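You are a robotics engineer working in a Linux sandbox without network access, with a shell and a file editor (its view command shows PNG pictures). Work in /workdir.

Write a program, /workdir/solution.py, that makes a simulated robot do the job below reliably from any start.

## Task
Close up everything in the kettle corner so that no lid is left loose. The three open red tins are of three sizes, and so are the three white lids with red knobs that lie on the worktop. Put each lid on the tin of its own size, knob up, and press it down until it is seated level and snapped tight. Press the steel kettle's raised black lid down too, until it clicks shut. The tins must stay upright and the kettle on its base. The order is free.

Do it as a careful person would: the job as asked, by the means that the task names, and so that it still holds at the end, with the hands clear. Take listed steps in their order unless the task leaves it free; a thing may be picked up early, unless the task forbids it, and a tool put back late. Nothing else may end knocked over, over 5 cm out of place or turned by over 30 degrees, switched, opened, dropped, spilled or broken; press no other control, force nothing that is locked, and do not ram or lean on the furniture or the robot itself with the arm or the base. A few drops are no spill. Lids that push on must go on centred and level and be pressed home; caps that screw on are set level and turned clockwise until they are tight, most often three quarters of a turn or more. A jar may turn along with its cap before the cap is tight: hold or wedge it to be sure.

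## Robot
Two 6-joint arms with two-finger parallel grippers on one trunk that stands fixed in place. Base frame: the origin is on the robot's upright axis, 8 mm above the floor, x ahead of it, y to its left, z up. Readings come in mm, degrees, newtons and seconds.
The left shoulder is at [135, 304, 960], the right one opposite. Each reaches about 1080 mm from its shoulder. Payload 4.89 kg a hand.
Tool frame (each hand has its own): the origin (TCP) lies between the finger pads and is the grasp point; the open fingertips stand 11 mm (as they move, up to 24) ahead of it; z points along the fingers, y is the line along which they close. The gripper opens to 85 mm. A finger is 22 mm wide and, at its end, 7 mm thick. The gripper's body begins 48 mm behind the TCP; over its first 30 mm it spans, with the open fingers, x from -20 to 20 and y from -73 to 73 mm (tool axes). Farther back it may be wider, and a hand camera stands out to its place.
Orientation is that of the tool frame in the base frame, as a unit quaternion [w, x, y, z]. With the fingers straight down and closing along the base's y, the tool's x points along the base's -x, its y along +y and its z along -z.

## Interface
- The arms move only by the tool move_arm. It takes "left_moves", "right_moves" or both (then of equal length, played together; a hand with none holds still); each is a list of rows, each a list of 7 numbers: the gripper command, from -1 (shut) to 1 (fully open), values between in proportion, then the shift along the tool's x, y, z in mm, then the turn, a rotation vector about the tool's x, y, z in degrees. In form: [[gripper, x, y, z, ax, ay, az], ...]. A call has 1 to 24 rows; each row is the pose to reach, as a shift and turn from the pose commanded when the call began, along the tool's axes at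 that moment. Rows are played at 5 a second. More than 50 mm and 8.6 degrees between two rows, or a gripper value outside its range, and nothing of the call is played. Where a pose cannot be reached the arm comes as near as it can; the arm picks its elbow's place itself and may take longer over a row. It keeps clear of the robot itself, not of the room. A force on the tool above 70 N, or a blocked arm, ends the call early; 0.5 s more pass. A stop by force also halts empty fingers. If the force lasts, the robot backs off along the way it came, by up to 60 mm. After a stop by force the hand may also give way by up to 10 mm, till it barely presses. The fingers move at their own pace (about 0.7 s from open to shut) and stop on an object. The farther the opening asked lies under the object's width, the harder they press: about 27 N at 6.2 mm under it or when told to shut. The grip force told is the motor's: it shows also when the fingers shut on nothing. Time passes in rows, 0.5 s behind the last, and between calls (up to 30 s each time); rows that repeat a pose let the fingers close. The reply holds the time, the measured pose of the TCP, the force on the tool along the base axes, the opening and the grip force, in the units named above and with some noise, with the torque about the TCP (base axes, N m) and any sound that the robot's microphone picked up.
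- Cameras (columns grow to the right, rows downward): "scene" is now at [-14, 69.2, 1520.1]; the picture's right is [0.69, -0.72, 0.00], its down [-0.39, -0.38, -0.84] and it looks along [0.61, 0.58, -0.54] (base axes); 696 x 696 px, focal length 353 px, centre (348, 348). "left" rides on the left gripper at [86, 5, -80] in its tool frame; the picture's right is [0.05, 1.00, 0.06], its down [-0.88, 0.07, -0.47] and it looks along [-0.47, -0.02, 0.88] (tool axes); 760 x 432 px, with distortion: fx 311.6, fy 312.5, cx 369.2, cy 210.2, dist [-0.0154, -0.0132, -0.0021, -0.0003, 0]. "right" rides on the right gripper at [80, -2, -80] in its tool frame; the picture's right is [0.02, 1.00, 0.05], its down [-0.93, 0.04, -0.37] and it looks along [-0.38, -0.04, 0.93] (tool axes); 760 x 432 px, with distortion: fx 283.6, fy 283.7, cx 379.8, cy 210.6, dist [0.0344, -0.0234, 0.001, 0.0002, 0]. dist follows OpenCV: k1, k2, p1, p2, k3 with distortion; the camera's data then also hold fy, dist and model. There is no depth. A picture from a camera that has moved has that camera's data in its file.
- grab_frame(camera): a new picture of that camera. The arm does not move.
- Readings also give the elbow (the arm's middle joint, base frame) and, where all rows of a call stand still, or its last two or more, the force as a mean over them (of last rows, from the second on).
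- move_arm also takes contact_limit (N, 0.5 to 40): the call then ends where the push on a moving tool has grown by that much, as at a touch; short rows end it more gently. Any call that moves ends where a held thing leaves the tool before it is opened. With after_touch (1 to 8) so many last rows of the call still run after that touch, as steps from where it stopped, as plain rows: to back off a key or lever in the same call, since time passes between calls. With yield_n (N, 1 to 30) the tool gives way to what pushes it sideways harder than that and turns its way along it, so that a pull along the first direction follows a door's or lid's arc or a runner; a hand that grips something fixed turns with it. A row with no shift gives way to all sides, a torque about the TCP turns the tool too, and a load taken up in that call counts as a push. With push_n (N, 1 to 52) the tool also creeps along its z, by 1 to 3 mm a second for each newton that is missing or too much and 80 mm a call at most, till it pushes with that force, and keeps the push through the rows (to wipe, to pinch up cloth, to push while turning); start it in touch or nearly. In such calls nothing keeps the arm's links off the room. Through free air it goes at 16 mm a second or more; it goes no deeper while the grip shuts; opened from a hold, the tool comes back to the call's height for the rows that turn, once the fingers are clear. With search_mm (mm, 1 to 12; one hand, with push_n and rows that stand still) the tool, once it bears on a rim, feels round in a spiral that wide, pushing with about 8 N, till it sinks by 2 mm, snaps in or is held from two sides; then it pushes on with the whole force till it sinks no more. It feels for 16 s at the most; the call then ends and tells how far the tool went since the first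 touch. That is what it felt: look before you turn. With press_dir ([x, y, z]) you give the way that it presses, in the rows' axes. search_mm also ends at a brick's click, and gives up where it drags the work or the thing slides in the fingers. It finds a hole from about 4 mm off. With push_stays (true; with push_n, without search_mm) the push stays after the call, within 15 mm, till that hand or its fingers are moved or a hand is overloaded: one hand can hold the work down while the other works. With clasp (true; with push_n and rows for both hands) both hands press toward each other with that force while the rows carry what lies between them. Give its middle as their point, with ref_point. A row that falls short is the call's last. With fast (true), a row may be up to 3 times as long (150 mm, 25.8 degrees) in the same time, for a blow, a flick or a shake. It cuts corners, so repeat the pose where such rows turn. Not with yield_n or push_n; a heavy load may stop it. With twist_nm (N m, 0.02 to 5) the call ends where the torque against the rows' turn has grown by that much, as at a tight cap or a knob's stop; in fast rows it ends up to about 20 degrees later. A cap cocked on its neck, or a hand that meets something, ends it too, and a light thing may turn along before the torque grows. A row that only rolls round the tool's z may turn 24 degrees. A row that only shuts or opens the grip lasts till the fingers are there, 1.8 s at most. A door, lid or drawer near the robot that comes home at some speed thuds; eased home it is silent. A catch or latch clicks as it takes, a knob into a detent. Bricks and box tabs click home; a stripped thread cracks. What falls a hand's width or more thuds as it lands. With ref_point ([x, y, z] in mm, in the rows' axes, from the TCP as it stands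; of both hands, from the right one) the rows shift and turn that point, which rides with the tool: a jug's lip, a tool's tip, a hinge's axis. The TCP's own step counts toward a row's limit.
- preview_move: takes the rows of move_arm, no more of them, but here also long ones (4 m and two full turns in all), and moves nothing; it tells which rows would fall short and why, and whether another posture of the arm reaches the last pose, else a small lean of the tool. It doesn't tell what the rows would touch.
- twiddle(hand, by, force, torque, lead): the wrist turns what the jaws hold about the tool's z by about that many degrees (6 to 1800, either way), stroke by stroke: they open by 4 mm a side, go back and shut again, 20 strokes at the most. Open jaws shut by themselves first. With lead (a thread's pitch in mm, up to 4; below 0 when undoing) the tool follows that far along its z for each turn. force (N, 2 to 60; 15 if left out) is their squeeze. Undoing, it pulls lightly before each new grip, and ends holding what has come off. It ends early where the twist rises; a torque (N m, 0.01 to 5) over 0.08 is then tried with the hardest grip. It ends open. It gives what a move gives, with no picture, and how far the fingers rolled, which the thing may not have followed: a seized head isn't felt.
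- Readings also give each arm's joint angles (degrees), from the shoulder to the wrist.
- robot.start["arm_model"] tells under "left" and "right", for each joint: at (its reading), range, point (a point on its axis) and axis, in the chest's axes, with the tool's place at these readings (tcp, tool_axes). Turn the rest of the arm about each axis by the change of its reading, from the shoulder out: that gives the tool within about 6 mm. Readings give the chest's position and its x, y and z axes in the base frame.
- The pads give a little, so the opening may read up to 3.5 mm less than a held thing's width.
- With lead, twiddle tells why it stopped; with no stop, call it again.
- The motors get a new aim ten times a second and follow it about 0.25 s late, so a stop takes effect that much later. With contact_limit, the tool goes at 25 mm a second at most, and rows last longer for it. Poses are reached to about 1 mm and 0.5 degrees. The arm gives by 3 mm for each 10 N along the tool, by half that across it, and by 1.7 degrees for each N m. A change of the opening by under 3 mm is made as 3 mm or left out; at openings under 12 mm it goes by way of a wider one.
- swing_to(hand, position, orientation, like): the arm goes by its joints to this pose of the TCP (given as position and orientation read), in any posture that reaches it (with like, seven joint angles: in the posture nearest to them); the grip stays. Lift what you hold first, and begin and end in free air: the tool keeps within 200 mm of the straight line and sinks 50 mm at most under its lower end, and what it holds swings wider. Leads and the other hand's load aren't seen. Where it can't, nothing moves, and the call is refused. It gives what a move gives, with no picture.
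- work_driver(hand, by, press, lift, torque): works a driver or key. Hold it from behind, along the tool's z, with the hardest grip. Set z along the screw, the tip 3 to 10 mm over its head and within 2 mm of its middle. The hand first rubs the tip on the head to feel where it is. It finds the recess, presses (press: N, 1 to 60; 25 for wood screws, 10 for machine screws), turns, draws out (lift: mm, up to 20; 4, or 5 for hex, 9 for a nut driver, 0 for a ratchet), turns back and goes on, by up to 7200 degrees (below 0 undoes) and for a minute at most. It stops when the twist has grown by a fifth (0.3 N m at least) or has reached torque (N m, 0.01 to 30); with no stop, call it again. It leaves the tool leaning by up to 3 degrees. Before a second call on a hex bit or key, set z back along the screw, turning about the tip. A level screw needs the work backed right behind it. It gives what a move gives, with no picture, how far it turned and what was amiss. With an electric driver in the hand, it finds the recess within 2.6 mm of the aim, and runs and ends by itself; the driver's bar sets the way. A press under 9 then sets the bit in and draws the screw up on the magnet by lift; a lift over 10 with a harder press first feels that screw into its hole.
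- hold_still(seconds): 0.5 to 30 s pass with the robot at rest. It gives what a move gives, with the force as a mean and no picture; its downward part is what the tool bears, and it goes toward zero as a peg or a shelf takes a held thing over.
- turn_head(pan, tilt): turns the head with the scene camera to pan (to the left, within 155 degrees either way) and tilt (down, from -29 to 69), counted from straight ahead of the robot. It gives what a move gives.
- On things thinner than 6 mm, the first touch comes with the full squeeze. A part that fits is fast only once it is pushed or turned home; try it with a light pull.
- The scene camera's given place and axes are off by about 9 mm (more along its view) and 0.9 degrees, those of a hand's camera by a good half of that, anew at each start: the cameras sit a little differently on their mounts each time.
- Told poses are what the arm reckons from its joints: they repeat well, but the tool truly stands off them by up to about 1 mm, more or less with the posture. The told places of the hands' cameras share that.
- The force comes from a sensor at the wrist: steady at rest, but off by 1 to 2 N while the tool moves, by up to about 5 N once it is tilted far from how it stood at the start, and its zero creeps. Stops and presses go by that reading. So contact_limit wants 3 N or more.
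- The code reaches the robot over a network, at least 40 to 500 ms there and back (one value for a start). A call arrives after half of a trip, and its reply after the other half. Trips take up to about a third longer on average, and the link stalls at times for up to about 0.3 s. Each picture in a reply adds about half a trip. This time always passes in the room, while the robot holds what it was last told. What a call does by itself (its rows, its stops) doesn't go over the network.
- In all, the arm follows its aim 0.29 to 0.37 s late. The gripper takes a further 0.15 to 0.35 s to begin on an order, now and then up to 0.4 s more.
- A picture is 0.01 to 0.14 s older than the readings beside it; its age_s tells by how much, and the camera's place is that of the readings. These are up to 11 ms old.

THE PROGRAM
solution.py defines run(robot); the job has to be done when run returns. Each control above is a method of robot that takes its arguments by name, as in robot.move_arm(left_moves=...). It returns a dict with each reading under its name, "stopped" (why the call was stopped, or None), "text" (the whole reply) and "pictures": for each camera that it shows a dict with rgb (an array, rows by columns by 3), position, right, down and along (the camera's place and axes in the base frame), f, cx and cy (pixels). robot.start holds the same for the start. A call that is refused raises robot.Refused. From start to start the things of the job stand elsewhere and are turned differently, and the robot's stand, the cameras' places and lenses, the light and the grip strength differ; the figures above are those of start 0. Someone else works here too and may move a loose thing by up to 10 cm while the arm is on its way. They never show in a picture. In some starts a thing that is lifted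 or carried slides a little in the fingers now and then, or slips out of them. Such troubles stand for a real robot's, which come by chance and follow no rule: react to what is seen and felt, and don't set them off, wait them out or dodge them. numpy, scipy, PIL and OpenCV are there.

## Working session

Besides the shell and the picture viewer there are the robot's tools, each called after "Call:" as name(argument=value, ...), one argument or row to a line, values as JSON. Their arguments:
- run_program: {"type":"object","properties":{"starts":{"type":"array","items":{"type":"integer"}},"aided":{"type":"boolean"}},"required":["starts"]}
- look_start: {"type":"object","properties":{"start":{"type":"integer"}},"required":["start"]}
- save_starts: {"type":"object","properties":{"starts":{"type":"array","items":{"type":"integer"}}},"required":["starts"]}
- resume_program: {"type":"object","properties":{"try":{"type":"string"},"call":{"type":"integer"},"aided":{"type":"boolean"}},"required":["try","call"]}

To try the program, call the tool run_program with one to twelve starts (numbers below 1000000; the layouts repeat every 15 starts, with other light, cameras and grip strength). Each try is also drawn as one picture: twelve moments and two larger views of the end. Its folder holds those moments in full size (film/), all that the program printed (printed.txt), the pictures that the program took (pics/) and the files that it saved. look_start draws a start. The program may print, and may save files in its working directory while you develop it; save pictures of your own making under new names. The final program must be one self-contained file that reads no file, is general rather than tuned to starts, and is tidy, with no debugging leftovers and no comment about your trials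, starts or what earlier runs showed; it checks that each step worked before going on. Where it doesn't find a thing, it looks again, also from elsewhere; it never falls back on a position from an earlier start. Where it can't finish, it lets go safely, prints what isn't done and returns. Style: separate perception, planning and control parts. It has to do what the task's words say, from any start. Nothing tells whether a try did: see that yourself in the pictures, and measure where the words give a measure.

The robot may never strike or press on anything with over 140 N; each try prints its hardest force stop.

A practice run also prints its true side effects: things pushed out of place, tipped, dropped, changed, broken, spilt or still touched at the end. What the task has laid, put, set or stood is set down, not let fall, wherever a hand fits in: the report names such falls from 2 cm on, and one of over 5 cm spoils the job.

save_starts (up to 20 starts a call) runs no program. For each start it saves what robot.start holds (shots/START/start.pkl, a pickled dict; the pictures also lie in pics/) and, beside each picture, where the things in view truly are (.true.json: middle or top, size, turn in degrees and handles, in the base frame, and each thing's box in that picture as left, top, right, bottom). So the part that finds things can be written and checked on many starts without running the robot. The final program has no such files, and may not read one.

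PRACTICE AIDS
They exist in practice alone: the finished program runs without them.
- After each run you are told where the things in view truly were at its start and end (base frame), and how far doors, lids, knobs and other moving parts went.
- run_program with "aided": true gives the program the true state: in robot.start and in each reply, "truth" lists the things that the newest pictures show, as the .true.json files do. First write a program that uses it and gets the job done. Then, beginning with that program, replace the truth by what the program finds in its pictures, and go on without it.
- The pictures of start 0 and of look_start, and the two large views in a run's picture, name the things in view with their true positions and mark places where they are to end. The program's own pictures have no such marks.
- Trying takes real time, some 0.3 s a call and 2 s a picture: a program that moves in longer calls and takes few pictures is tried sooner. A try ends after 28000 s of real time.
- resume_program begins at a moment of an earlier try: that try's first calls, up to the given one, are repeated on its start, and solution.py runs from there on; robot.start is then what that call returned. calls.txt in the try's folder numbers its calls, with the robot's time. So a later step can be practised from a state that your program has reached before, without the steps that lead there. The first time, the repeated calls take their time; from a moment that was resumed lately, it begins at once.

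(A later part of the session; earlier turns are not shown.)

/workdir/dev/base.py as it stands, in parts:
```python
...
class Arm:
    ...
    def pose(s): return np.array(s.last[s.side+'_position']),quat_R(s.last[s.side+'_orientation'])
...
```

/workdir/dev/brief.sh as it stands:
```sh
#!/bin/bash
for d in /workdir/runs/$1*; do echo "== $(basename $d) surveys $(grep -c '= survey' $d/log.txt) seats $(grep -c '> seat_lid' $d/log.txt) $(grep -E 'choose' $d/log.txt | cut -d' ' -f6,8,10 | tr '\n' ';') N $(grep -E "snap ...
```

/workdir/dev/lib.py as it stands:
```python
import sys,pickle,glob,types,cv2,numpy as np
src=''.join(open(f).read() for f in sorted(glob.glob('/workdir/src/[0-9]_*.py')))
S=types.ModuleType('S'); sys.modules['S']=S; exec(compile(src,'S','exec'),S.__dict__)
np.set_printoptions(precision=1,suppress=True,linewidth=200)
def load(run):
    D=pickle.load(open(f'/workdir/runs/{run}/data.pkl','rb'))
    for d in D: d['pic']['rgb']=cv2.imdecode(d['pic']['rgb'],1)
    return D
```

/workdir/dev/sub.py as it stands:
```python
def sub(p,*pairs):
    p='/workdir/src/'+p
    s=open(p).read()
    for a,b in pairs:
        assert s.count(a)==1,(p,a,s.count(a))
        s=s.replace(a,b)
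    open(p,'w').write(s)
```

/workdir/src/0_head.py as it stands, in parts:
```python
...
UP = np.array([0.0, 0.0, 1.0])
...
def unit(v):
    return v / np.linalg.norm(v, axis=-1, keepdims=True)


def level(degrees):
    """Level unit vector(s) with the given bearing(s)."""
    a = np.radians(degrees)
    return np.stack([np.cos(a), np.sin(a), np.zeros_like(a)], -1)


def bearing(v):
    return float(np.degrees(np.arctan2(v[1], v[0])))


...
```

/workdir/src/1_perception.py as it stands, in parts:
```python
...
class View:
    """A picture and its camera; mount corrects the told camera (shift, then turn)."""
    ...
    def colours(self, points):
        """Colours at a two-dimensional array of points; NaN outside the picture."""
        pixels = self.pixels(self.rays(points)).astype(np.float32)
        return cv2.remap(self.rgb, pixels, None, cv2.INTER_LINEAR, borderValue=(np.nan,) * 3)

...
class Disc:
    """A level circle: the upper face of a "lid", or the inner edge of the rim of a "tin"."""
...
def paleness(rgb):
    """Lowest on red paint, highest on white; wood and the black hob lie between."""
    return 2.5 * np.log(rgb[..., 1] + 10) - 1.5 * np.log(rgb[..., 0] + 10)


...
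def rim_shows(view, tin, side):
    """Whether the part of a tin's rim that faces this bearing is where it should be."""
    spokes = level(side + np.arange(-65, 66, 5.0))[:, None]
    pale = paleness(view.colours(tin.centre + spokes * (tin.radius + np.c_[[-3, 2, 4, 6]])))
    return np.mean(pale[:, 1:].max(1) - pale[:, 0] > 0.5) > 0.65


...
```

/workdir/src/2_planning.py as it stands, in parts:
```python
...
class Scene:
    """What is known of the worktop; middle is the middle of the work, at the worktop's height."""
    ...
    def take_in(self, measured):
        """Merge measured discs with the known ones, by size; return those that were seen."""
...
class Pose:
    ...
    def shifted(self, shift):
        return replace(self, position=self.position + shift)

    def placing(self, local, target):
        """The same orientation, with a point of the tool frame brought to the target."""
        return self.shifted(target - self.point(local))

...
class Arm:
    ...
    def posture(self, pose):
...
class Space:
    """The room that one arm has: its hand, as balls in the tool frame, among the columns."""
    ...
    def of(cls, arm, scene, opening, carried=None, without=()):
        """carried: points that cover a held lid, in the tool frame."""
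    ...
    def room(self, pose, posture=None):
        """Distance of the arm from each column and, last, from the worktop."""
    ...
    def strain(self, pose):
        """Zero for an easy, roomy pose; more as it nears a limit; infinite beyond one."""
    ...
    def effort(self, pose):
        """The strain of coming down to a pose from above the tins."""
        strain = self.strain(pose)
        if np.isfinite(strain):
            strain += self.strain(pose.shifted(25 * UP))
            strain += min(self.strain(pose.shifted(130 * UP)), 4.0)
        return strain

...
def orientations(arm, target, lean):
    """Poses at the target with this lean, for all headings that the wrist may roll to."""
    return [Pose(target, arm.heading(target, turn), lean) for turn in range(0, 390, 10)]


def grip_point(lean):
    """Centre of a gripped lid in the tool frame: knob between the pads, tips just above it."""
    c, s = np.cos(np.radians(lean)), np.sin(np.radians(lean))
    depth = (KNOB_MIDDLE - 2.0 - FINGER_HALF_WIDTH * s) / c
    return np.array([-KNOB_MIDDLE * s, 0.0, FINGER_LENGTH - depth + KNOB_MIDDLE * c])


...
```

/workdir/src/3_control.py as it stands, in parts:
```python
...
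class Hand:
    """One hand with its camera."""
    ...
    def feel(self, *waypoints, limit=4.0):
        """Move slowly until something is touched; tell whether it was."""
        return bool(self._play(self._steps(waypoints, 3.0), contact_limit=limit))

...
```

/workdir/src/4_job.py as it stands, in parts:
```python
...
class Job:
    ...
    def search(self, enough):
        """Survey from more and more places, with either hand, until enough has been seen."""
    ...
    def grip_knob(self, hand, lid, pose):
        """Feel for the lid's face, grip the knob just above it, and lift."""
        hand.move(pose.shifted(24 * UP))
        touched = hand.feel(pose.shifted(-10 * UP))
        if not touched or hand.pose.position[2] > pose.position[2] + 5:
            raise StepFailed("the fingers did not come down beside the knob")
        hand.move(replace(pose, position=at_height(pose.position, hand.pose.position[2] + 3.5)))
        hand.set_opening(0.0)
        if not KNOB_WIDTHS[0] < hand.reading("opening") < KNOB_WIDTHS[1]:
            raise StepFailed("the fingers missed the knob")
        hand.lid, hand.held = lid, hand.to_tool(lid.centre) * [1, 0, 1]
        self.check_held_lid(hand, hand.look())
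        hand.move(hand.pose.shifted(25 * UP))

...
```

Call:
run_program(
  starts=[105,106,107,108,109,110,111,112],
  aided=true,
)

```text
start 105: the program ran to its end; ended at 183 s after 92 calls; force stops 0; side effects: none; picture: runs/011_start105/film.png
truly, at the start (base frame, mm): tea tin middle [538.0, 609.0, 954.0], turned -130.0 degrees; salt tin middle [347.0, 777.0, 947.0], turned 172.0 degrees; sugar tin middle [621.0, 402.0, 962.0], turned 73.0 degrees; kettle lid middle [671.0, 744.0, 1183.0], turned to 82.0 degrees (shut 0.0, open 82.0)
truly, at the end (base frame, mm): tea tin middle [538.0, 608.0, 954.0], turned -130.0 degrees; salt tin middle [348.0, 778.0, 947.0], turned 172.0 degrees; sugar tin middle [621.0, 401.0, 962.0], turned 73.0 degrees; kettle lid middle [720.0, 741.0, 1127.0], turned to -0.0 degrees (shut 0.0, open 82.0); sugar tin lid middle [621.0, 401.0, 1036.0], turned -95.0 degrees
truly, parts that move: kettle lid turns from 0 (shut) to 82 (open) degrees: 82 at the start, -0 to 82 on the way, -0 at the end; front right hob knob turns from 0 (shut) to 180 (open) degrees: 0 at the start, 0 to 0 on the way, 0 at the end; coffee maker lid turns from 0 (shut) to 95 (open) degrees: -0 at the start, -0 to -0 on the way, -0 at the end; kettle switch turns from 0 (shut) to 14 (open) degrees: 0 at the start, 0 to 0 on the way, 0 at the end; top cutlery unit drawer slides from 0 (shut) to 475 (open) mm: 0 at the start, 0 to 0 on the way, 0 at the end; second cutlery unit drawer slides from 0 (shut) to 475 (open) mm: 0 at the start, 0 to 0 on the way, 0 at the end; coffee maker switch turns from -18 (shut) to 18 (open) degrees: -18 at the start, -18 to -18 on the way, -18 at the end; toaster cancel button slides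 from 0 (shut) to 2 (open) mm: -0 at the start, -0 to -0 on the way, -0 at the end
Closed the kettle.
Closed the tin of about 100 mm.
Closed the tin of about 90 mm.
Closed the tin of about 80 mm.
Everything is closed.

start 106: the program ran to its end; ended at 221 s after 112 calls; force stops 0; side effects: none; picture: runs/011_start106/film.png
truly, at the start (base frame, mm): tea tin middle [803.0, -118.0, 969.0], turned 173.0 degrees; salt tin middle [742.0, 126.0, 961.0], turned 86.0 degrees; sugar tin middle [707.0, -405.0, 976.0], turned -137.0 degrees; kettle lid middle [971.0, -167.0, 1197.0], turned to 82.0 degrees (shut 0.0, open 82.0)
truly, at the end (base frame, mm): tea tin middle [801.0, -118.0, 969.0], turned 173.0 degrees; salt tin middle [741.0, 126.0, 961.0], turned 86.0 degrees; sugar tin middle [706.0, -405.0, 976.0], turned -137.0 degrees; kettle lid middle [996.0, -209.0, 1141.0], turned to -0.0 degrees (shut 0.0, open 82.0)
truly, parts that move: kettle lid turns from 0 (shut) to 82 (open) degrees: 82 at the start, -0 to 82 on the way, -0 at the end; kettle switch turns from 0 (shut) to 14 (open) degrees: 0 at the start, 0 to 0 on the way, 0 at the end; coffee maker lid turns from 0 (shut) to 95 (open) degrees: -0 at the start, -0 to -0 on the way, -0 at the end; coffee maker switch turns from -18 (shut) to 18 (open) degrees: -18 at the start, -18 to -18 on the way, -18 at the end; top cutlery unit drawer slides from 0 (shut) to 475 (open) mm: 0 at the start, 0 to 0 on the way, 0 at the end; second cutlery unit drawer slides from 0 (shut) to 475 (open) mm: 0 at the start, 0 to 0 on the way, 0 at the end; toaster cancel button slides from 0 (shut) to 2 (open) mm: -0 at the start, -0 to -0 on the way, -0 at the end; toaster browning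 dial turns from 0 (shut) to 250 (open) degrees: 100 at the start, 100 to 100 on the way, 100 at the end
Closed the kettle.
Closed the tin of about 100 mm.
Closed the tin of about 90 mm.
Closed the tin of about 80 mm.
Everything is closed.

start 107: the program ran to its end; ended at 241 s after 110 calls; force stops 0; side effects: none; picture: runs/011_start107/film.png
truly, at the start (base frame, mm): tea tin middle [823.0, -69.0, 953.0], turned 175.0 degrees; salt tin middle [800.0, 173.0, 945.0], turned 87.0 degrees; sugar tin middle [657.0, -371.0, 960.0], turned -23.0 degrees; kettle lid middle [992.0, -112.0, 1181.0], turned to 82.0 degrees (shut 0.0, open 82.0)
truly, at the end (base frame, mm): tea tin middle [822.0, -68.0, 953.0], turned 175.0 degrees; salt tin middle [800.0, 173.0, 945.0], turned 87.0 degrees; sugar tin middle [656.0, -372.0, 960.0], turned -23.0 degrees; kettle lid middle [1019.0, -153.0, 1125.0], turned to -0.0 degrees (shut 0.0, open 82.0); sugar tin lid middle [656.0, -372.0, 1035.0], turned -132.0 degrees
truly, parts that move: kettle lid turns from 0 (shut) to 82 (open) degrees: 82 at the start, -0 to 82 on the way, -0 at the end; coffee maker lid turns from 0 (shut) to 95 (open) degrees: -0 at the start, -0 to -0 on the way, -0 at the end; kettle switch turns from 0 (shut) to 14 (open) degrees: 0 at the start, 0 to 0 on the way, 0 at the end; coffee maker switch turns from -18 (shut) to 18 (open) degrees: -18 at the start, -18 to -18 on the way, -18 at the end; top cutlery unit drawer slides from 0 (shut) to 475 (open) mm: 0 at the start, 0 to 0 on the way, 0 at the end; second cutlery unit drawer slides from 0 (shut) to 475 (open) mm: 0 at the start, 0 to 0 on the way, 0 at the end; toaster cancel button slides from 0 (shut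) to 2 (open) mm: -0 at the start, -0 to -0 on the way, -0 at the end; toaster browning dial turns from 0 (shut) to 250 (open) degrees: 100 at the start, 100 to 100 on the way, 100 at the end
Closed the kettle.
Closed the tin of about 100 mm.
Closed the tin of about 90 mm.
Closed the tin of about 80 mm.
Everything is closed.

start 108: the program ran to its end; ended at 190 s after 91 calls; force stops 0; side effects: none; picture: runs/011_start108/film.png
truly, at the start (base frame, mm): tea tin middle [607.0, 541.0, 959.0], turned -139.0 degrees; salt tin middle [411.0, 761.0, 951.0], turned -102.0 degrees; sugar tin middle [671.0, 396.0, 966.0], turned 131.0 degrees; kettle lid middle [636.0, 749.0, 1187.0], turned to 82.0 degrees (shut 0.0, open 82.0)
truly, at the end (base frame, mm): tea tin middle [607.0, 541.0, 959.0], turned -139.0 degrees; salt tin middle [411.0, 761.0, 951.0], turned -102.0 degrees; sugar tin middle [672.0, 395.0, 966.0], turned 132.0 degrees; kettle lid middle [685.0, 747.0, 1131.0], turned to -0.0 degrees (shut 0.0, open 82.0); sugar tin lid middle [672.0, 395.0, 1041.0], turned 179.0 degrees
truly, parts that move: kettle lid turns from 0 (shut) to 82 (open) degrees: 82 at the start, -0 to 82 on the way, -0 at the end; coffee maker lid turns from 0 (shut) to 95 (open) degrees: -0 at the start, -0 to -0 on the way, -0 at the end; kettle switch turns from 0 (shut) to 14 (open) degrees: 0 at the start, 0 to 0 on the way, 0 at the end; coffee maker switch turns from -18 (shut) to 18 (open) degrees: -18 at the start, -18 to -18 on the way, -18 at the end; top cutlery unit drawer slides from 0 (shut) to 475 (open) mm: 0 at the start, 0 to 0 on the way, 0 at the end; second cutlery unit drawer slides from 0 (shut) to 475 (open) mm: 0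 at the start, 0 to 0 on the way, 0 at the end; toaster cancel button slides from 0 (shut) to 2 (open) mm: -0 at the start, -0 to -0 on the way, -0 at the end; toaster browning dial turns from 0 (shut) to 250 (open) degrees: 100 at the start, 100 to 100 on the way, 100 at the end
Closed the kettle.
Closed the tin of about 100 mm.
Closed the tin of about 90 mm.
Closed the tin of about 80 mm.
Everything is closed.

start 109: the program ran to its end; ended at 231 s after 112 calls; force stops 0; side effects: none; picture: runs/011_start109/film.png
truly, at the start (base frame, mm): tea tin middle [834.0, 166.0, 958.0], turned -174.0 degrees; salt tin middle [874.0, 361.0, 951.0], turned -36.0 degrees; sugar tin middle [764.0, -204.0, 966.0], turned -86.0 degrees; kettle lid middle [1008.0, 154.0, 1187.0], turned to 82.0 degrees (shut 0.0, open 82.0)
truly, at the end (base frame, mm): tea tin middle [834.0, 165.0, 958.0], turned -174.0 degrees; salt tin middle [873.0, 362.0, 951.0], turned -36.0 degrees; sugar tin middle [763.0, -204.0, 966.0], turned -86.0 degrees; kettle lid middle [1041.0, 118.0, 1131.0], turned to -0.0 degrees (shut 0.0, open 82.0)
truly, parts that move: kettle lid turns from 0 (shut) to 82 (open) degrees: 82 at the start, -0 to 82 on the way, -0 at the end; front right hob knob turns from 0 (shut) to 180 (open) degrees: 0 at the start, 0 to 0 on the way, 0 at the end; coffee maker lid turns from 0 (shut) to 95 (open) degrees: -0 at the start, -0 to -0 on the way, -0 at the end; kettle switch turns from 0 (shut) to 14 (open) degrees: 0 at the start, 0 to 0 on the way, 0 at the end; top cutlery unit drawer slides from 0 (shut) to 475 (open) mm: 0 at the start, 0 to 0 on the way, 0 at the end; coffee maker switch turns from -18 (shut) to 18 (open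) degrees: -18 at the start, -18 to -18 on the way, -18 at the end; second cutlery unit drawer slides from 0 (shut) to 475 (open) mm: 0 at the start, 0 to 0 on the way, 0 at the end; toaster browning dial turns from 0 (shut) to 250 (open) degrees: 100 at the start, 100 to 100 on the way, 100 at the end
Closed the kettle.
Closed the tin of about 100 mm.
Closed the tin of about 90 mm.
Closed the tin of about 80 mm.
Everything is closed.

start 110: the program ran to its end; ended at 171 s after 91 calls; force stops 0; side effects: none; picture: runs/011_start110/film.png
truly, at the start (base frame, mm): tea tin middle [587.0, -547.0, 956.0], turned 149.0 degrees; salt tin middle [719.0, -337.0, 948.0], turned -56.0 degrees; sugar tin middle [408.0, -673.0, 963.0], turned -45.0 degrees; kettle lid middle [718.0, -659.0, 1184.0], turned to 82.0 degrees (shut 0.0, open 82.0)
truly, at the end (base frame, mm): tea tin middle [587.0, -546.0, 956.0], turned 149.0 degrees; salt tin middle [719.0, -337.0, 948.0], turned -56.0 degrees; sugar tin middle [408.0, -672.0, 963.0], turned -46.0 degrees; kettle lid middle [716.0, -707.0, 1128.0], turned to -0.0 degrees (shut 0.0, open 82.0); tea tin lid middle [587.0, -546.0, 1023.0], turned 116.0 degrees
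truly, parts that move: kettle lid turns from 0 (shut) to 82 (open) degrees: 82 at the start, -0 to 82 on the way, -0 at the end; coffee maker lid turns from 0 (shut) to 95 (open) degrees: -0 at the start, -0 to -0 on the way, -0 at the end; kettle switch turns from 0 (shut) to 14 (open) degrees: 0 at the start, 0 to 0 on the way, 0 at the end; front right hob knob turns from 0 (shut) to 180 (open) degrees: 0 at the start, 0 to 0 on the way, 0 at the end; coffee maker switch turns from -18 (shut) to 18 (open) degrees: -18 at the start, -18 to -18 on the way, -18 at the end; top cutlery unit drawer slides from 0 (shut) to 475 (open) mm: 0 at the start, 0 to 0 on the way, 0 at the end; second cutlery unit drawer slides from 0 (shut) to 475 (open) mm: 0 at the start, 0 to 0 on the way, 0 at the end; back right hob knob turns from 0 (shut) to 180 (open) degrees: 0 at the start, 0 to 0 on the way, 0 at the end
Closed the kettle.
Closed the tin of about 100 mm.
Closed the tin of about 90 mm.
Closed the tin of about 80 mm.
Everything is closed.

start 111: the program ran to its end; ended at 280 s after 136 calls; force stops 0; side effects: none; picture: runs/011_start111/film.png
truly, at the start (base frame, mm): tea tin middle [845.0, -126.0, 969.0], turned 179.0 degrees; salt tin middle [872.0, 95.0, 962.0], turned 104.0 degrees; sugar tin middle [729.0, -422.0, 977.0], turned -41.0 degrees; kettle lid middle [1017.0, -159.0, 1198.0], turned to 82.0 degrees (shut 0.0, open 82.0)
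truly, at the end (base frame, mm): tea tin middle [844.0, -126.0, 969.0], turned 179.0 degrees; salt tin middle [872.0, 96.0, 962.0], turned 104.0 degrees; sugar tin middle [729.0, -422.0, 977.0], turned -41.0 degrees; kettle lid middle [1046.0, -198.0, 1142.0], turned to -0.0 degrees (shut 0.0, open 82.0)
truly, parts that move: kettle lid turns from 0 (shut) to 82 (open) degrees: 82 at the start, -0 to 82 on the way, -0 at the end; kettle switch turns from 0 (shut) to 14 (open) degrees: 0 at the start, 0 to 0 on the way, 0 at the end; top cutlery unit drawer slides from 0 (shut) to 475 (open) mm: 0 at the start, 0 to 0 on the way, 0 at the end; coffee maker lid turns from 0 (shut) to 95 (open) degrees: -0 at the start, -0 to -0 on the way, -0 at the end; coffee maker switch turns from -18 (shut) to 18 (open) degrees: -18 at the start, -18 to -18 on the way, -18 at the end; second cutlery unit drawer slides from 0 (shut) to 475 (open) mm: 0 at the start, 0 to 0 on the way, 0 at the end; front right hob knob turns from 0 (shut) to 180 (open) degrees: 0 at the start, 0 to 0 on the way, 0 at the end; back right hob knob turns from 0 (shut) to 180 (open) degrees: 0 at the start, 0 to 0 on the way, 0 at the end
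Closed the kettle.
Closed the tin of about 100 mm.
Closed the tin of about 90 mm.
While closing the tin of about 80 mm: the fingers did not come down beside the knob.
Closed the tin of about 80 mm.
Everything is closed.

start 112: the program ran to its end; ended at 247 s after 110 calls; force stops 0; side effects: none; picture: runs/011_start112/film.png
truly, at the start (base frame, mm): tea tin middle [824.0, -39.0, 970.0], turned 179.0 degrees; salt tin middle [826.0, 204.0, 962.0], turned 137.0 degrees; sugar tin middle [701.0, -258.0, 977.0], turned -50.0 degrees; kettle lid middle [996.0, -72.0, 1198.0], turned to 82.0 degrees (shut 0.0, open 82.0)
truly, at the end (base frame, mm): tea tin middle [823.0, -39.0, 970.0], turned 179.0 degrees; salt tin middle [825.0, 203.0, 962.0], turned 137.0 degrees; sugar tin middle [701.0, -258.0, 977.0], turned -50.0 degrees; kettle lid middle [1025.0, -111.0, 1142.0], turned to -0.0 degrees (shut 0.0, open 82.0)
truly, parts that move: kettle lid turns from 0 (shut) to 82 (open) degrees: 82 at the start, -0 to 82 on the way, -0 at the end; front right hob knob turns from 0 (shut) to 180 (open) degrees: 0 at the start, 0 to 0 on the way, 0 at the end; back right hob knob turns from 0 (shut) to 180 (open) degrees: 0 at the start, 0 to 0 on the way, 0 at the end; kettle switch turns from 0 (shut) to 14 (open) degrees: 0 at the start, 0 to 0 on the way, 0 at the end; coffee maker lid turns from 0 (shut) to 95 (open) degrees: -0 at the start, -0 to -0 on the way, -0 at the end; coffee maker switch turns from -18 (shut) to 18 (open) degrees: -18 at the start, -18 to -18 on the way, -18 at the end; top cutlery unit drawer slides from 0 (shut) to 475 (open) mm: 0 at the start, 0 to 0 on the way, 0 at the end; second cutlery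 unit drawer slides from 0 (shut) to 475 (open) mm: 0 at the start, 0 to 0 on the way, 0 at the end
Closed the kettle.
Closed the tin of about 100 mm.
Closed the tin of about 90 mm.
Closed the tin of about 80 mm.
Everything is closed.
```

```bash
cd /workdir && dev/brief.sh 011; grep -h "= rim" runs/011*/log.txt | cut -c7-22 | tr '\n' ' '
```

```text
== 011_start105 surveys 1 seats 3 left 66 40;left 138 6;left 141 18;left 194 24; N 12 18 12 12  tilt3 tilt3 tilt4 tilt4 
== 011_start106 surveys 2 seats 3 right 342 60;right 320 24;right 342 24;left 308 48; N 18 18 18 18  
== 011_start107 surveys 2 seats 3 right 345 60;right 325 24;right 345 24;left 321 36; N 12 18 12 18  
== 011_start108 surveys 1 seats 3 left 67 40;left 88 24;left 153 24;left 197 24; N 18 12 12  
== 011_start109 surveys 2 seats 3 left 333 60;right 317 24;left 34 24;left 27 24; N 18 18 18 12  
== 011_start110 surveys 1 seats 3 right 306 40;right 267 24;right 265 24;right 265 24; N 12 12 18 12  tilt5 tilt3 tilt3 
== 011_start111 surveys 3 seats 3 right 343 70;right 318 24;right 340 24;left 310 54;left 310 42; N 12 18 18 18  tilt2 
== 011_start112 surveys 2 seats 3 right 347 70;right 336 24;right 357 24;left 323 36; N 18 18 12  
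[2.5 2.9 3.1] t4 [2.7 2.9 3.3] t4 [2.3 3.  3.2] t3 [2.1 2.3 2.5] t4 [2.2 2.7 2.8] t4 [2.1 2.3 2.5] t3 [2.4 2.7 2.9] t4 [2.2 2.6 2.8] t4 [2.2 2.6 2.8] t3 [2.5 2.9 3.2] t4 [2.9 3.1 3.4] t4 [2.9 3.1 3.3] t3 [2.2 2.4 2.5] t4 [2.3 2.7 3. ] t4 [2.2 2.6 2.7] t3 [2.  2.5 2.7] t4 [2.1 2.5 2.7] t4 [2.3 2.5 2.7] t3 [2.3 2.7 2.8] t4 [2.6 2.9 3.1] t4 [2.1 2.4 2.6] t3 [1.9 2.1 2.6] t4 [1.8 2.3 2.6] t4 [1.8 2.1 2.3] t3 
```

```bash
cd /workdir && grep -n -A22 "left heading 310 lean 54" runs/011_start111/log.txt | tail -13 | cut -c1-135; grep -A8 "left heading 310 lean 42" runs/011_start111/log.txt | tail -4 | cut -c1-135;  grep -A11 "left heading 310 lean 42" runs/011_start111/log.txt | tail -3 | cut -c1-135; cat > /tmp/e.py <<'E'
import sys; sys.path.insert(0,'/workdir/dev')
from lib import *
import os
R={}
for r in sorted(glob.glob('/workdir/runs/011*')):
    for d in load(os.path.basename(r)):
        if 'rim' in d:
            v=S.View(d['pic'],d['mount']); c,rad,side=d['rim']
            for dist in (0,2,4,7,12,25,45,70):
                for a in range(0,360,30):
                    spokes = S.level(side + np.arange(-65, 66, 5.0))[:, None]
                    pale = S.paleness(v.colours(c+dist*S.level(a) + spokes * (rad + np.c_[[-3, 2, 4, 6]])))
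                    x=pale[:,1:].max(1)-pale[:,0]
                    R.setdefault(dist,[]).append([np.mean(x>t)>0.65 for t in (0.5,0.9,1.2)])
for k,v in R.items(): print(k,(100*np.mean(v,0)))
E
python3 /tmp/e.py
```

```text
95-  #84 t163.6 l n1  [598.5, 53.4, 1328.1] F [-0.7, -0.5, 1.9] op 48.8  
96-  #85 t169.3 l n24  [397.8, 239.6, 1329.4] F [-0.6, -0.2, -1.9] op 48.8  
97-  #86 t174.9 l n24  [664.3, 195.1, 1329.2] F [1.4, 1.4, 1.3] op 48.8  
98-  #87 t178.5 l n14  [1010.9, 73.0, 1077.5] F [2.0, 1.3, 2.7] op 48.8  
99-= refresh #88 pic24 cpu0.0 l41.8e[-0.9  0.2  3.1]
100-  #89 t180.9 l n7  [1011.4, 70.3, 979.2] F [2.1, 1.5, 3.4] op 48.8  
101-= refresh #90 pic25 cpu0.0 l41.8e[-1.  -0.2  3.1]
102-> grip_knob
103-  #91 t182.4 l n2  [1011.2, 69.6, 973.6] F [1.8, 1.4, 3.1] op 48.8  
104-  #92 t185.6 l n12 {'contact_limit': 4.0} [1011.9, 70.8, 947.3] F [2.1, 1.4, 2.7] op 48.8  
105-> let_go
106-  #93 t187.2 l n4  [1011.2, 69.7, 1009.9] F [2.6, 1.9, 2.4] op 48.8  
107-  #94 t192.9 l n24  [530.4, 235.6, 1325.6] F [1.9, 1.3, 0.4] op 48.8  
= refresh #113 pic32 cpu0.0 l41.8e[-0.6  0.6  1.7]
  #114 t238.5 l n7  [1012.2, 69.9, 981.1] F [1.6, 1.0, 2.7] op 48.5  
= refresh #115 pic33 cpu0.0 l41.8e[-0.6  0.3  1.7]
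> grip_knob
  #116 t240.0 l n2  [1013.0, 70.1, 975.1] F [2.0, 1.5, 2.2] op 48.5  
  #117 t242.9 l n12 {'contact_limit': 4.0} [1012.3, 69.3, 947.5] F [2.0, 1.4, 3.7] op 48.5 STOP  row 12 (left hand): the force on the t
  #118 t244.1 l n2  [1012.2, 68.2, 951.1] F [1.5, 1.1, 1.9] op 48.5  
0 [100. 100. 100.]
2 [100. 100. 100.]
4 [100.   99.7  99. ]
7 [61.5 36.5 15.6]
12 [2.8 0.  0. ]
25 [0. 0. 0.]
45 [0. 0. 0.]
70 [1.7 0.3 0. ]
```

```bash
cd /workdir && python3 - <<'E'
import sys; sys.path.insert(0,'/workdir/dev')
from sub import sub
sub('1_perception.py',("pale[:, 0] > 0.5) > 0.65","pale[:, 0] > 1.0) > 0.65"))
sub('4_job.py',("hand.feel(pose.shifted(-10 * UP))","hand.feel(pose.shifted(-18 * UP))"))
E
cat > /tmp/e.py <<'E'
import sys; sys.path.insert(0,'/workdir/dev')
from lib import *
for run,s in (('011_start111',6),('011_start106',1)):
    D=load(run)
    st=pickle.load(open(f'/workdir/shots/{s}/start.pkl','rb'))
    rb=types.SimpleNamespace(start=st)
    sc=S.Scene(np.array([800,-100,917.])); sc.take_in([S.Disc(*d) for d in D[7]['discs']])
    pair=min(sc.pairs,key=lambda p:p.lid.radius); print(pair.lid,pair.tin)
    h=S.Hand(rb,'left'); a=h.arm
    sp=S.Space.of(a,sc,48,None,[pair.lid])
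    for lean in range(24,60,6):
        P=[p.placing(S.grip_point(lean),pair.lid.centre) for p in S.orientations(a,pair.lid.centre,lean)]
        p=min(P,key=sp.effort); q=a.posture(p)
        print(lean,int(p.heading),np.array([sp.strain(p),sp.strain(p.shifted(25*S.UP)),sp.strain(p.shifted(130*S.UP)),q.stretch,a.posture(p.shifted(130*S.UP)).stretch,sp.room(p)[:-1].min(),q.balls[:,2].min()-917]))
E
python3 /tmp/e.py; ls runs/011_start111/film
```

```text
Disc(kind='lid', centre=array([1018.2,   61.9,  921.1]), radius=np.float64(41.77325054229328)) Disc(kind='tin', centre=array([ 871.5,   95.4, 1006.5]), radius=np.float64(36.17672116722372))
24 -20 [  inf   inf   inf 835.2 871.   28.9 129.4]
30 -20 [  inf   inf   inf 811.8 845.4  16.8 165.6]
36 329 [  3.2   1.6   inf 792.3 823.4   8.7 171.2]
42 309 [  1.8   1.7   inf 792.2 821.   17.9 156.7]
48 309 [  2.    1.8   inf 778.5 803.5  12.6 130.4]
54 309 [  2.6   2.4   0.6 768.5 789.2   9.4 102.1]
Disc(kind='lid', centre=array([997.5,  34. , 924.1]), radius=np.float64(41.46998286303959)) Disc(kind='tin', centre=array([ 743.1,  124.6, 1008.8]), radius=np.float64(36.810738319794964))
24 -22 [  inf   inf   inf 826.8 863.4  70.5 131.9]
30 -22 [  inf   inf   inf 803.4 837.7  46.1 195. ]
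36 317 [  0.6   0.7   inf 789.9 822.1  31.2 178. ]
42 307 [  0.9   0.3   inf 783.5 813.1  23.8 159.8]
48 307 [  2.7   0.6   0.8 769.7 795.5   7.2 133.5]
54 -22 [  inf   inf   inf 737.2 757.3 -56.3  93.6]
00_0s.png
01_19s.png
02_43s.png
03_64s.png
04_86s.png
05_102s.png
06_116s.png
07_140s.png
08_169s.png
09_206s.png
10_252s.png
11_280s.png
```

View /workdir/runs/011_start111/film.png

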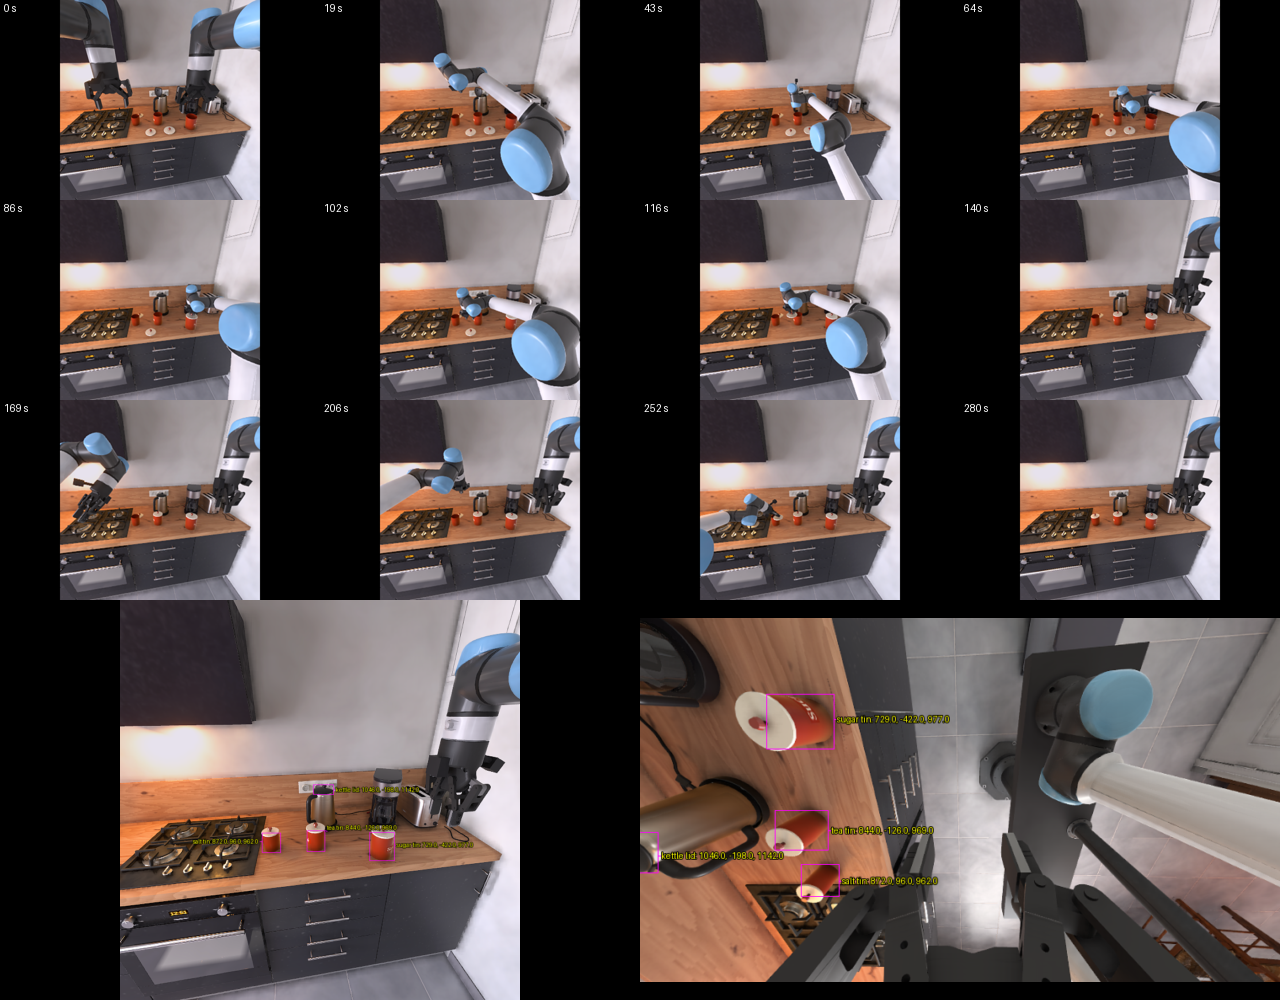

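```bash
cd /workdir && python3 - <<'E'
import cv2,glob,numpy as np
ims=[]
for s in (105,110,111):
    f=sorted(glob.glob(f'runs/011_start{s}/film/11_*'))[0]
    im=cv2.imread(f); print(im.shape); im=cv2.resize(im,(696,696))[:520,:520].copy()
    for k in range(0,520,50):
        cv2.putText(im,str(k),(k,10),0,0.35,(0,255,0)); cv2.putText(im,str(k),(0,k),0,0.35,(0,255,0))
    ims.append(im)
cv2.imwrite('/tmp/m.png',np.hstack(ims))
E
```

```text
(400, 640, 3)
(400, 640, 3)
(400, 640, 3)
```

View /tmp/m.png

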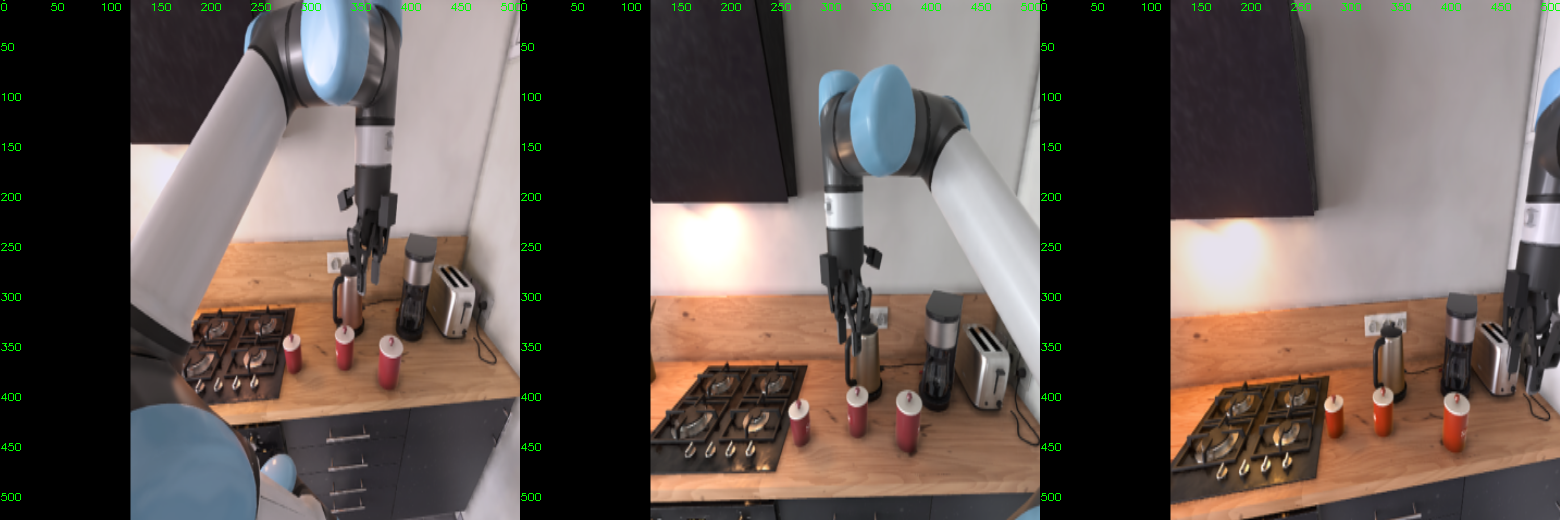

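```bash
cd /workdir && cat > /tmp/e.py <<'E'
import json,numpy as np
np.set_printoptions(precision=0,suppress=True)
c=json.load(open('runs/011_start110/pics/000_scene.json'))
P=np.array(c['position'])
def ray(xd,y):
    x=(xd*640/696-120)*1.74
    return np.array(c['along'])+(x-c['cx'])/c['f']*np.array(c['right'])+(y-c['cy'])/c['f']*np.array(c['down'])
def pl(r,p0,n): return P+r*((p0-P)@n)/(r@n)
Z=np.array([0,0,1.]); T=np.array([0,0,903.])
a,b=pl(ray(160,357),T,Z),pl(ray(390,357),T,Z); u=(b-a)/np.linalg.norm(b-a); n=np.cross(u,Z)
k=lambda p:np.array([(p-a)@u,(p-a)@n,p[2]])
back=pl(ray(277,197),a,n)
print('hood back',k(back),'front',k(pl(ray(268,203),back,u)),'top',k(pl(ray(237,0),back,u)),'front edge',k(pl(ray(300,493),T,Z)),'hob',k(pl(ray(288,367),T,Z)),k(pl(ray(257,470),T,Z)))
for nm,p in dict(tea=(587,-547),salt=(719,-337),sugar=(408,-673),kettle=(716,-707)).items(): print(nm,k(np.array([*p,903.])))
print('coffee',k(pl(ray(418,405),T,Z)),'toaster',k(pl(ray(455,408),T,Z)))
E
python3 /tmp/e.py
```

```text
hood back [ 854.   -0. 1501.] front [ 854.  145. 1488.] top [ 854.  260. 1890.] front edge [1056.  677.  903.] hob [860.  84. 903.] [872. 608. 903.]
tea [1188.  462.  903.]
salt [944. 504. 903.]
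sugar [1401.  511.  903.]
kettle [1221.  259.  903.]
coffee [1589.  335.  903.] toaster [1771.  351.  903.]
```

```bash
cd /workdir && python3 - <<'E'
import sys; sys.path.insert(0,'/workdir/dev')
from sub import sub
s=open('src/2_planning.py').read()
if '130 * UP)), 4.0)' in s: sub('2_planning.py',("130 * UP)), 4.0)","130 * UP)), 1.5)"))
E
cat > /tmp/e.py <<'E'
import sys,re; sys.path.insert(0,'/workdir/dev')
from lib import *
LAY={}
for r in sorted(glob.glob('/workdir/runs/009*')+glob.glob('/workdir/runs/01[01]*')+['/workdir/runs/008_start8']):
    s=int(r.split('start')[1])%15
    if s in LAY: continue
    D=pickle.load(open(r+'/data.pkl','rb')); t=open(r+'/log.txt').read()
    m=re.search(r'K\[([^\]]*)\] (\S+)',t) or re.search(r'foot=array\(\[([^\]]*)\]\), yaw=np.float64\(([\d.]+)',t)
    foot=np.array(m[1].replace(',',' ').split(),float); yaw=float(m[2])
    d=next(x['discs'] for x in D if len(x['discs'])>=6)
    LAY[s]=(foot,yaw,sorted(d,key=lambda x:(x[0],x[2])))
pickle.dump(LAY,open('/workdir/dev/layouts.pkl','wb'))
for s in sorted(LAY):
    foot,yaw,d=LAY[s]
    u=S.unit((d[2][1]-d[1][1])*[1,1,0]); n=np.cross(S.UP,u)
    k=lambda p:np.array([(p-foot)@u,(p-foot)@n]).round().astype(int)
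    print(s,*[k(x[1]) for x in d],'robot',k(np.zeros(3)),int(S.bearing(n)),int(yaw-S.bearing(n)))
E
python3 /tmp/e.py
```

```text
0 [-234  -57] [-146 -327] [  42 -327] [-288 -246] [ -35 -227] [ 171 -311] robot [   28 -1036] 44 130
1 [-240  -57] [-126 -328] [  59 -328] [-270 -326] [ -46 -212] [ 255 -241] robot [   19 -1021] -13 137
2 [-247  -46] [-163 -327] [  11 -327] [-302 -256] [ -64 -205] [ 255 -335] robot [  -39 -1030] -6 132
3 [-241  -30] [-169 -333] [  17 -333] [-222 -171] [  71 -210] [ 215 -280] robot [  -41 -1017] 49 125
4 [-262  -37] [-142 -337] [  26 -337] [-257 -156] [ -66 -210] [ 297 -307] robot [   37 -1053] 4 132
5 [-261  -28] [-160 -331] [  17 -331] [-287 -240] [ -42 -204] [ 169 -258] robot [  -80 -1005] -40 129
6 [-261  -41] [-148 -335] [  24 -335] [-289 -189] [ -67 -208] [ 233 -313] robot [ -162 -1056] -2 132
7 [-250  -42] [-149 -335] [  17 -335] [-302 -228] [ -59 -210] [ 169 -314] robot [  -31 -1034] -4 132
8 [-260  -32] [-172 -332] [   6 -332] [-281 -357] [ -25 -212] [ 126 -283] robot [ -110 -1029] -5 129
9 [-258  -34] [-155 -328] [  11 -328] [-279 -205] [-129 -213] [ 283 -315] robot [ -104 -1016] 0 127
10 [-245  -19] [-160 -330] [   3 -330] [-263 -136] [ -41 -214] [ 295 -300] robot [  -72 -1026] -4 129
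11 [-238  -46] [-153 -340] [   4 -340] [-263 -156] [-284 -315] [ 195 -334] robot [  -22 -1025] 45 127
12 [-257  -40] [-138 -335] [  12 -335] [-211 -206] [ -33 -217] [ 212 -294] robot [   -5 -1024] -4 132
13 [-251  -45] [-168 -325] [   3 -325] [-294 -214] [ -70 -204] [ 262 -360] robot [  -82 -1024] -5 129
14 [-240  -55] [-148 -335] [  17 -335] [-263 -384] [ -59 -209] [ 209 -277] robot [  -41 -1030] -6 133
```

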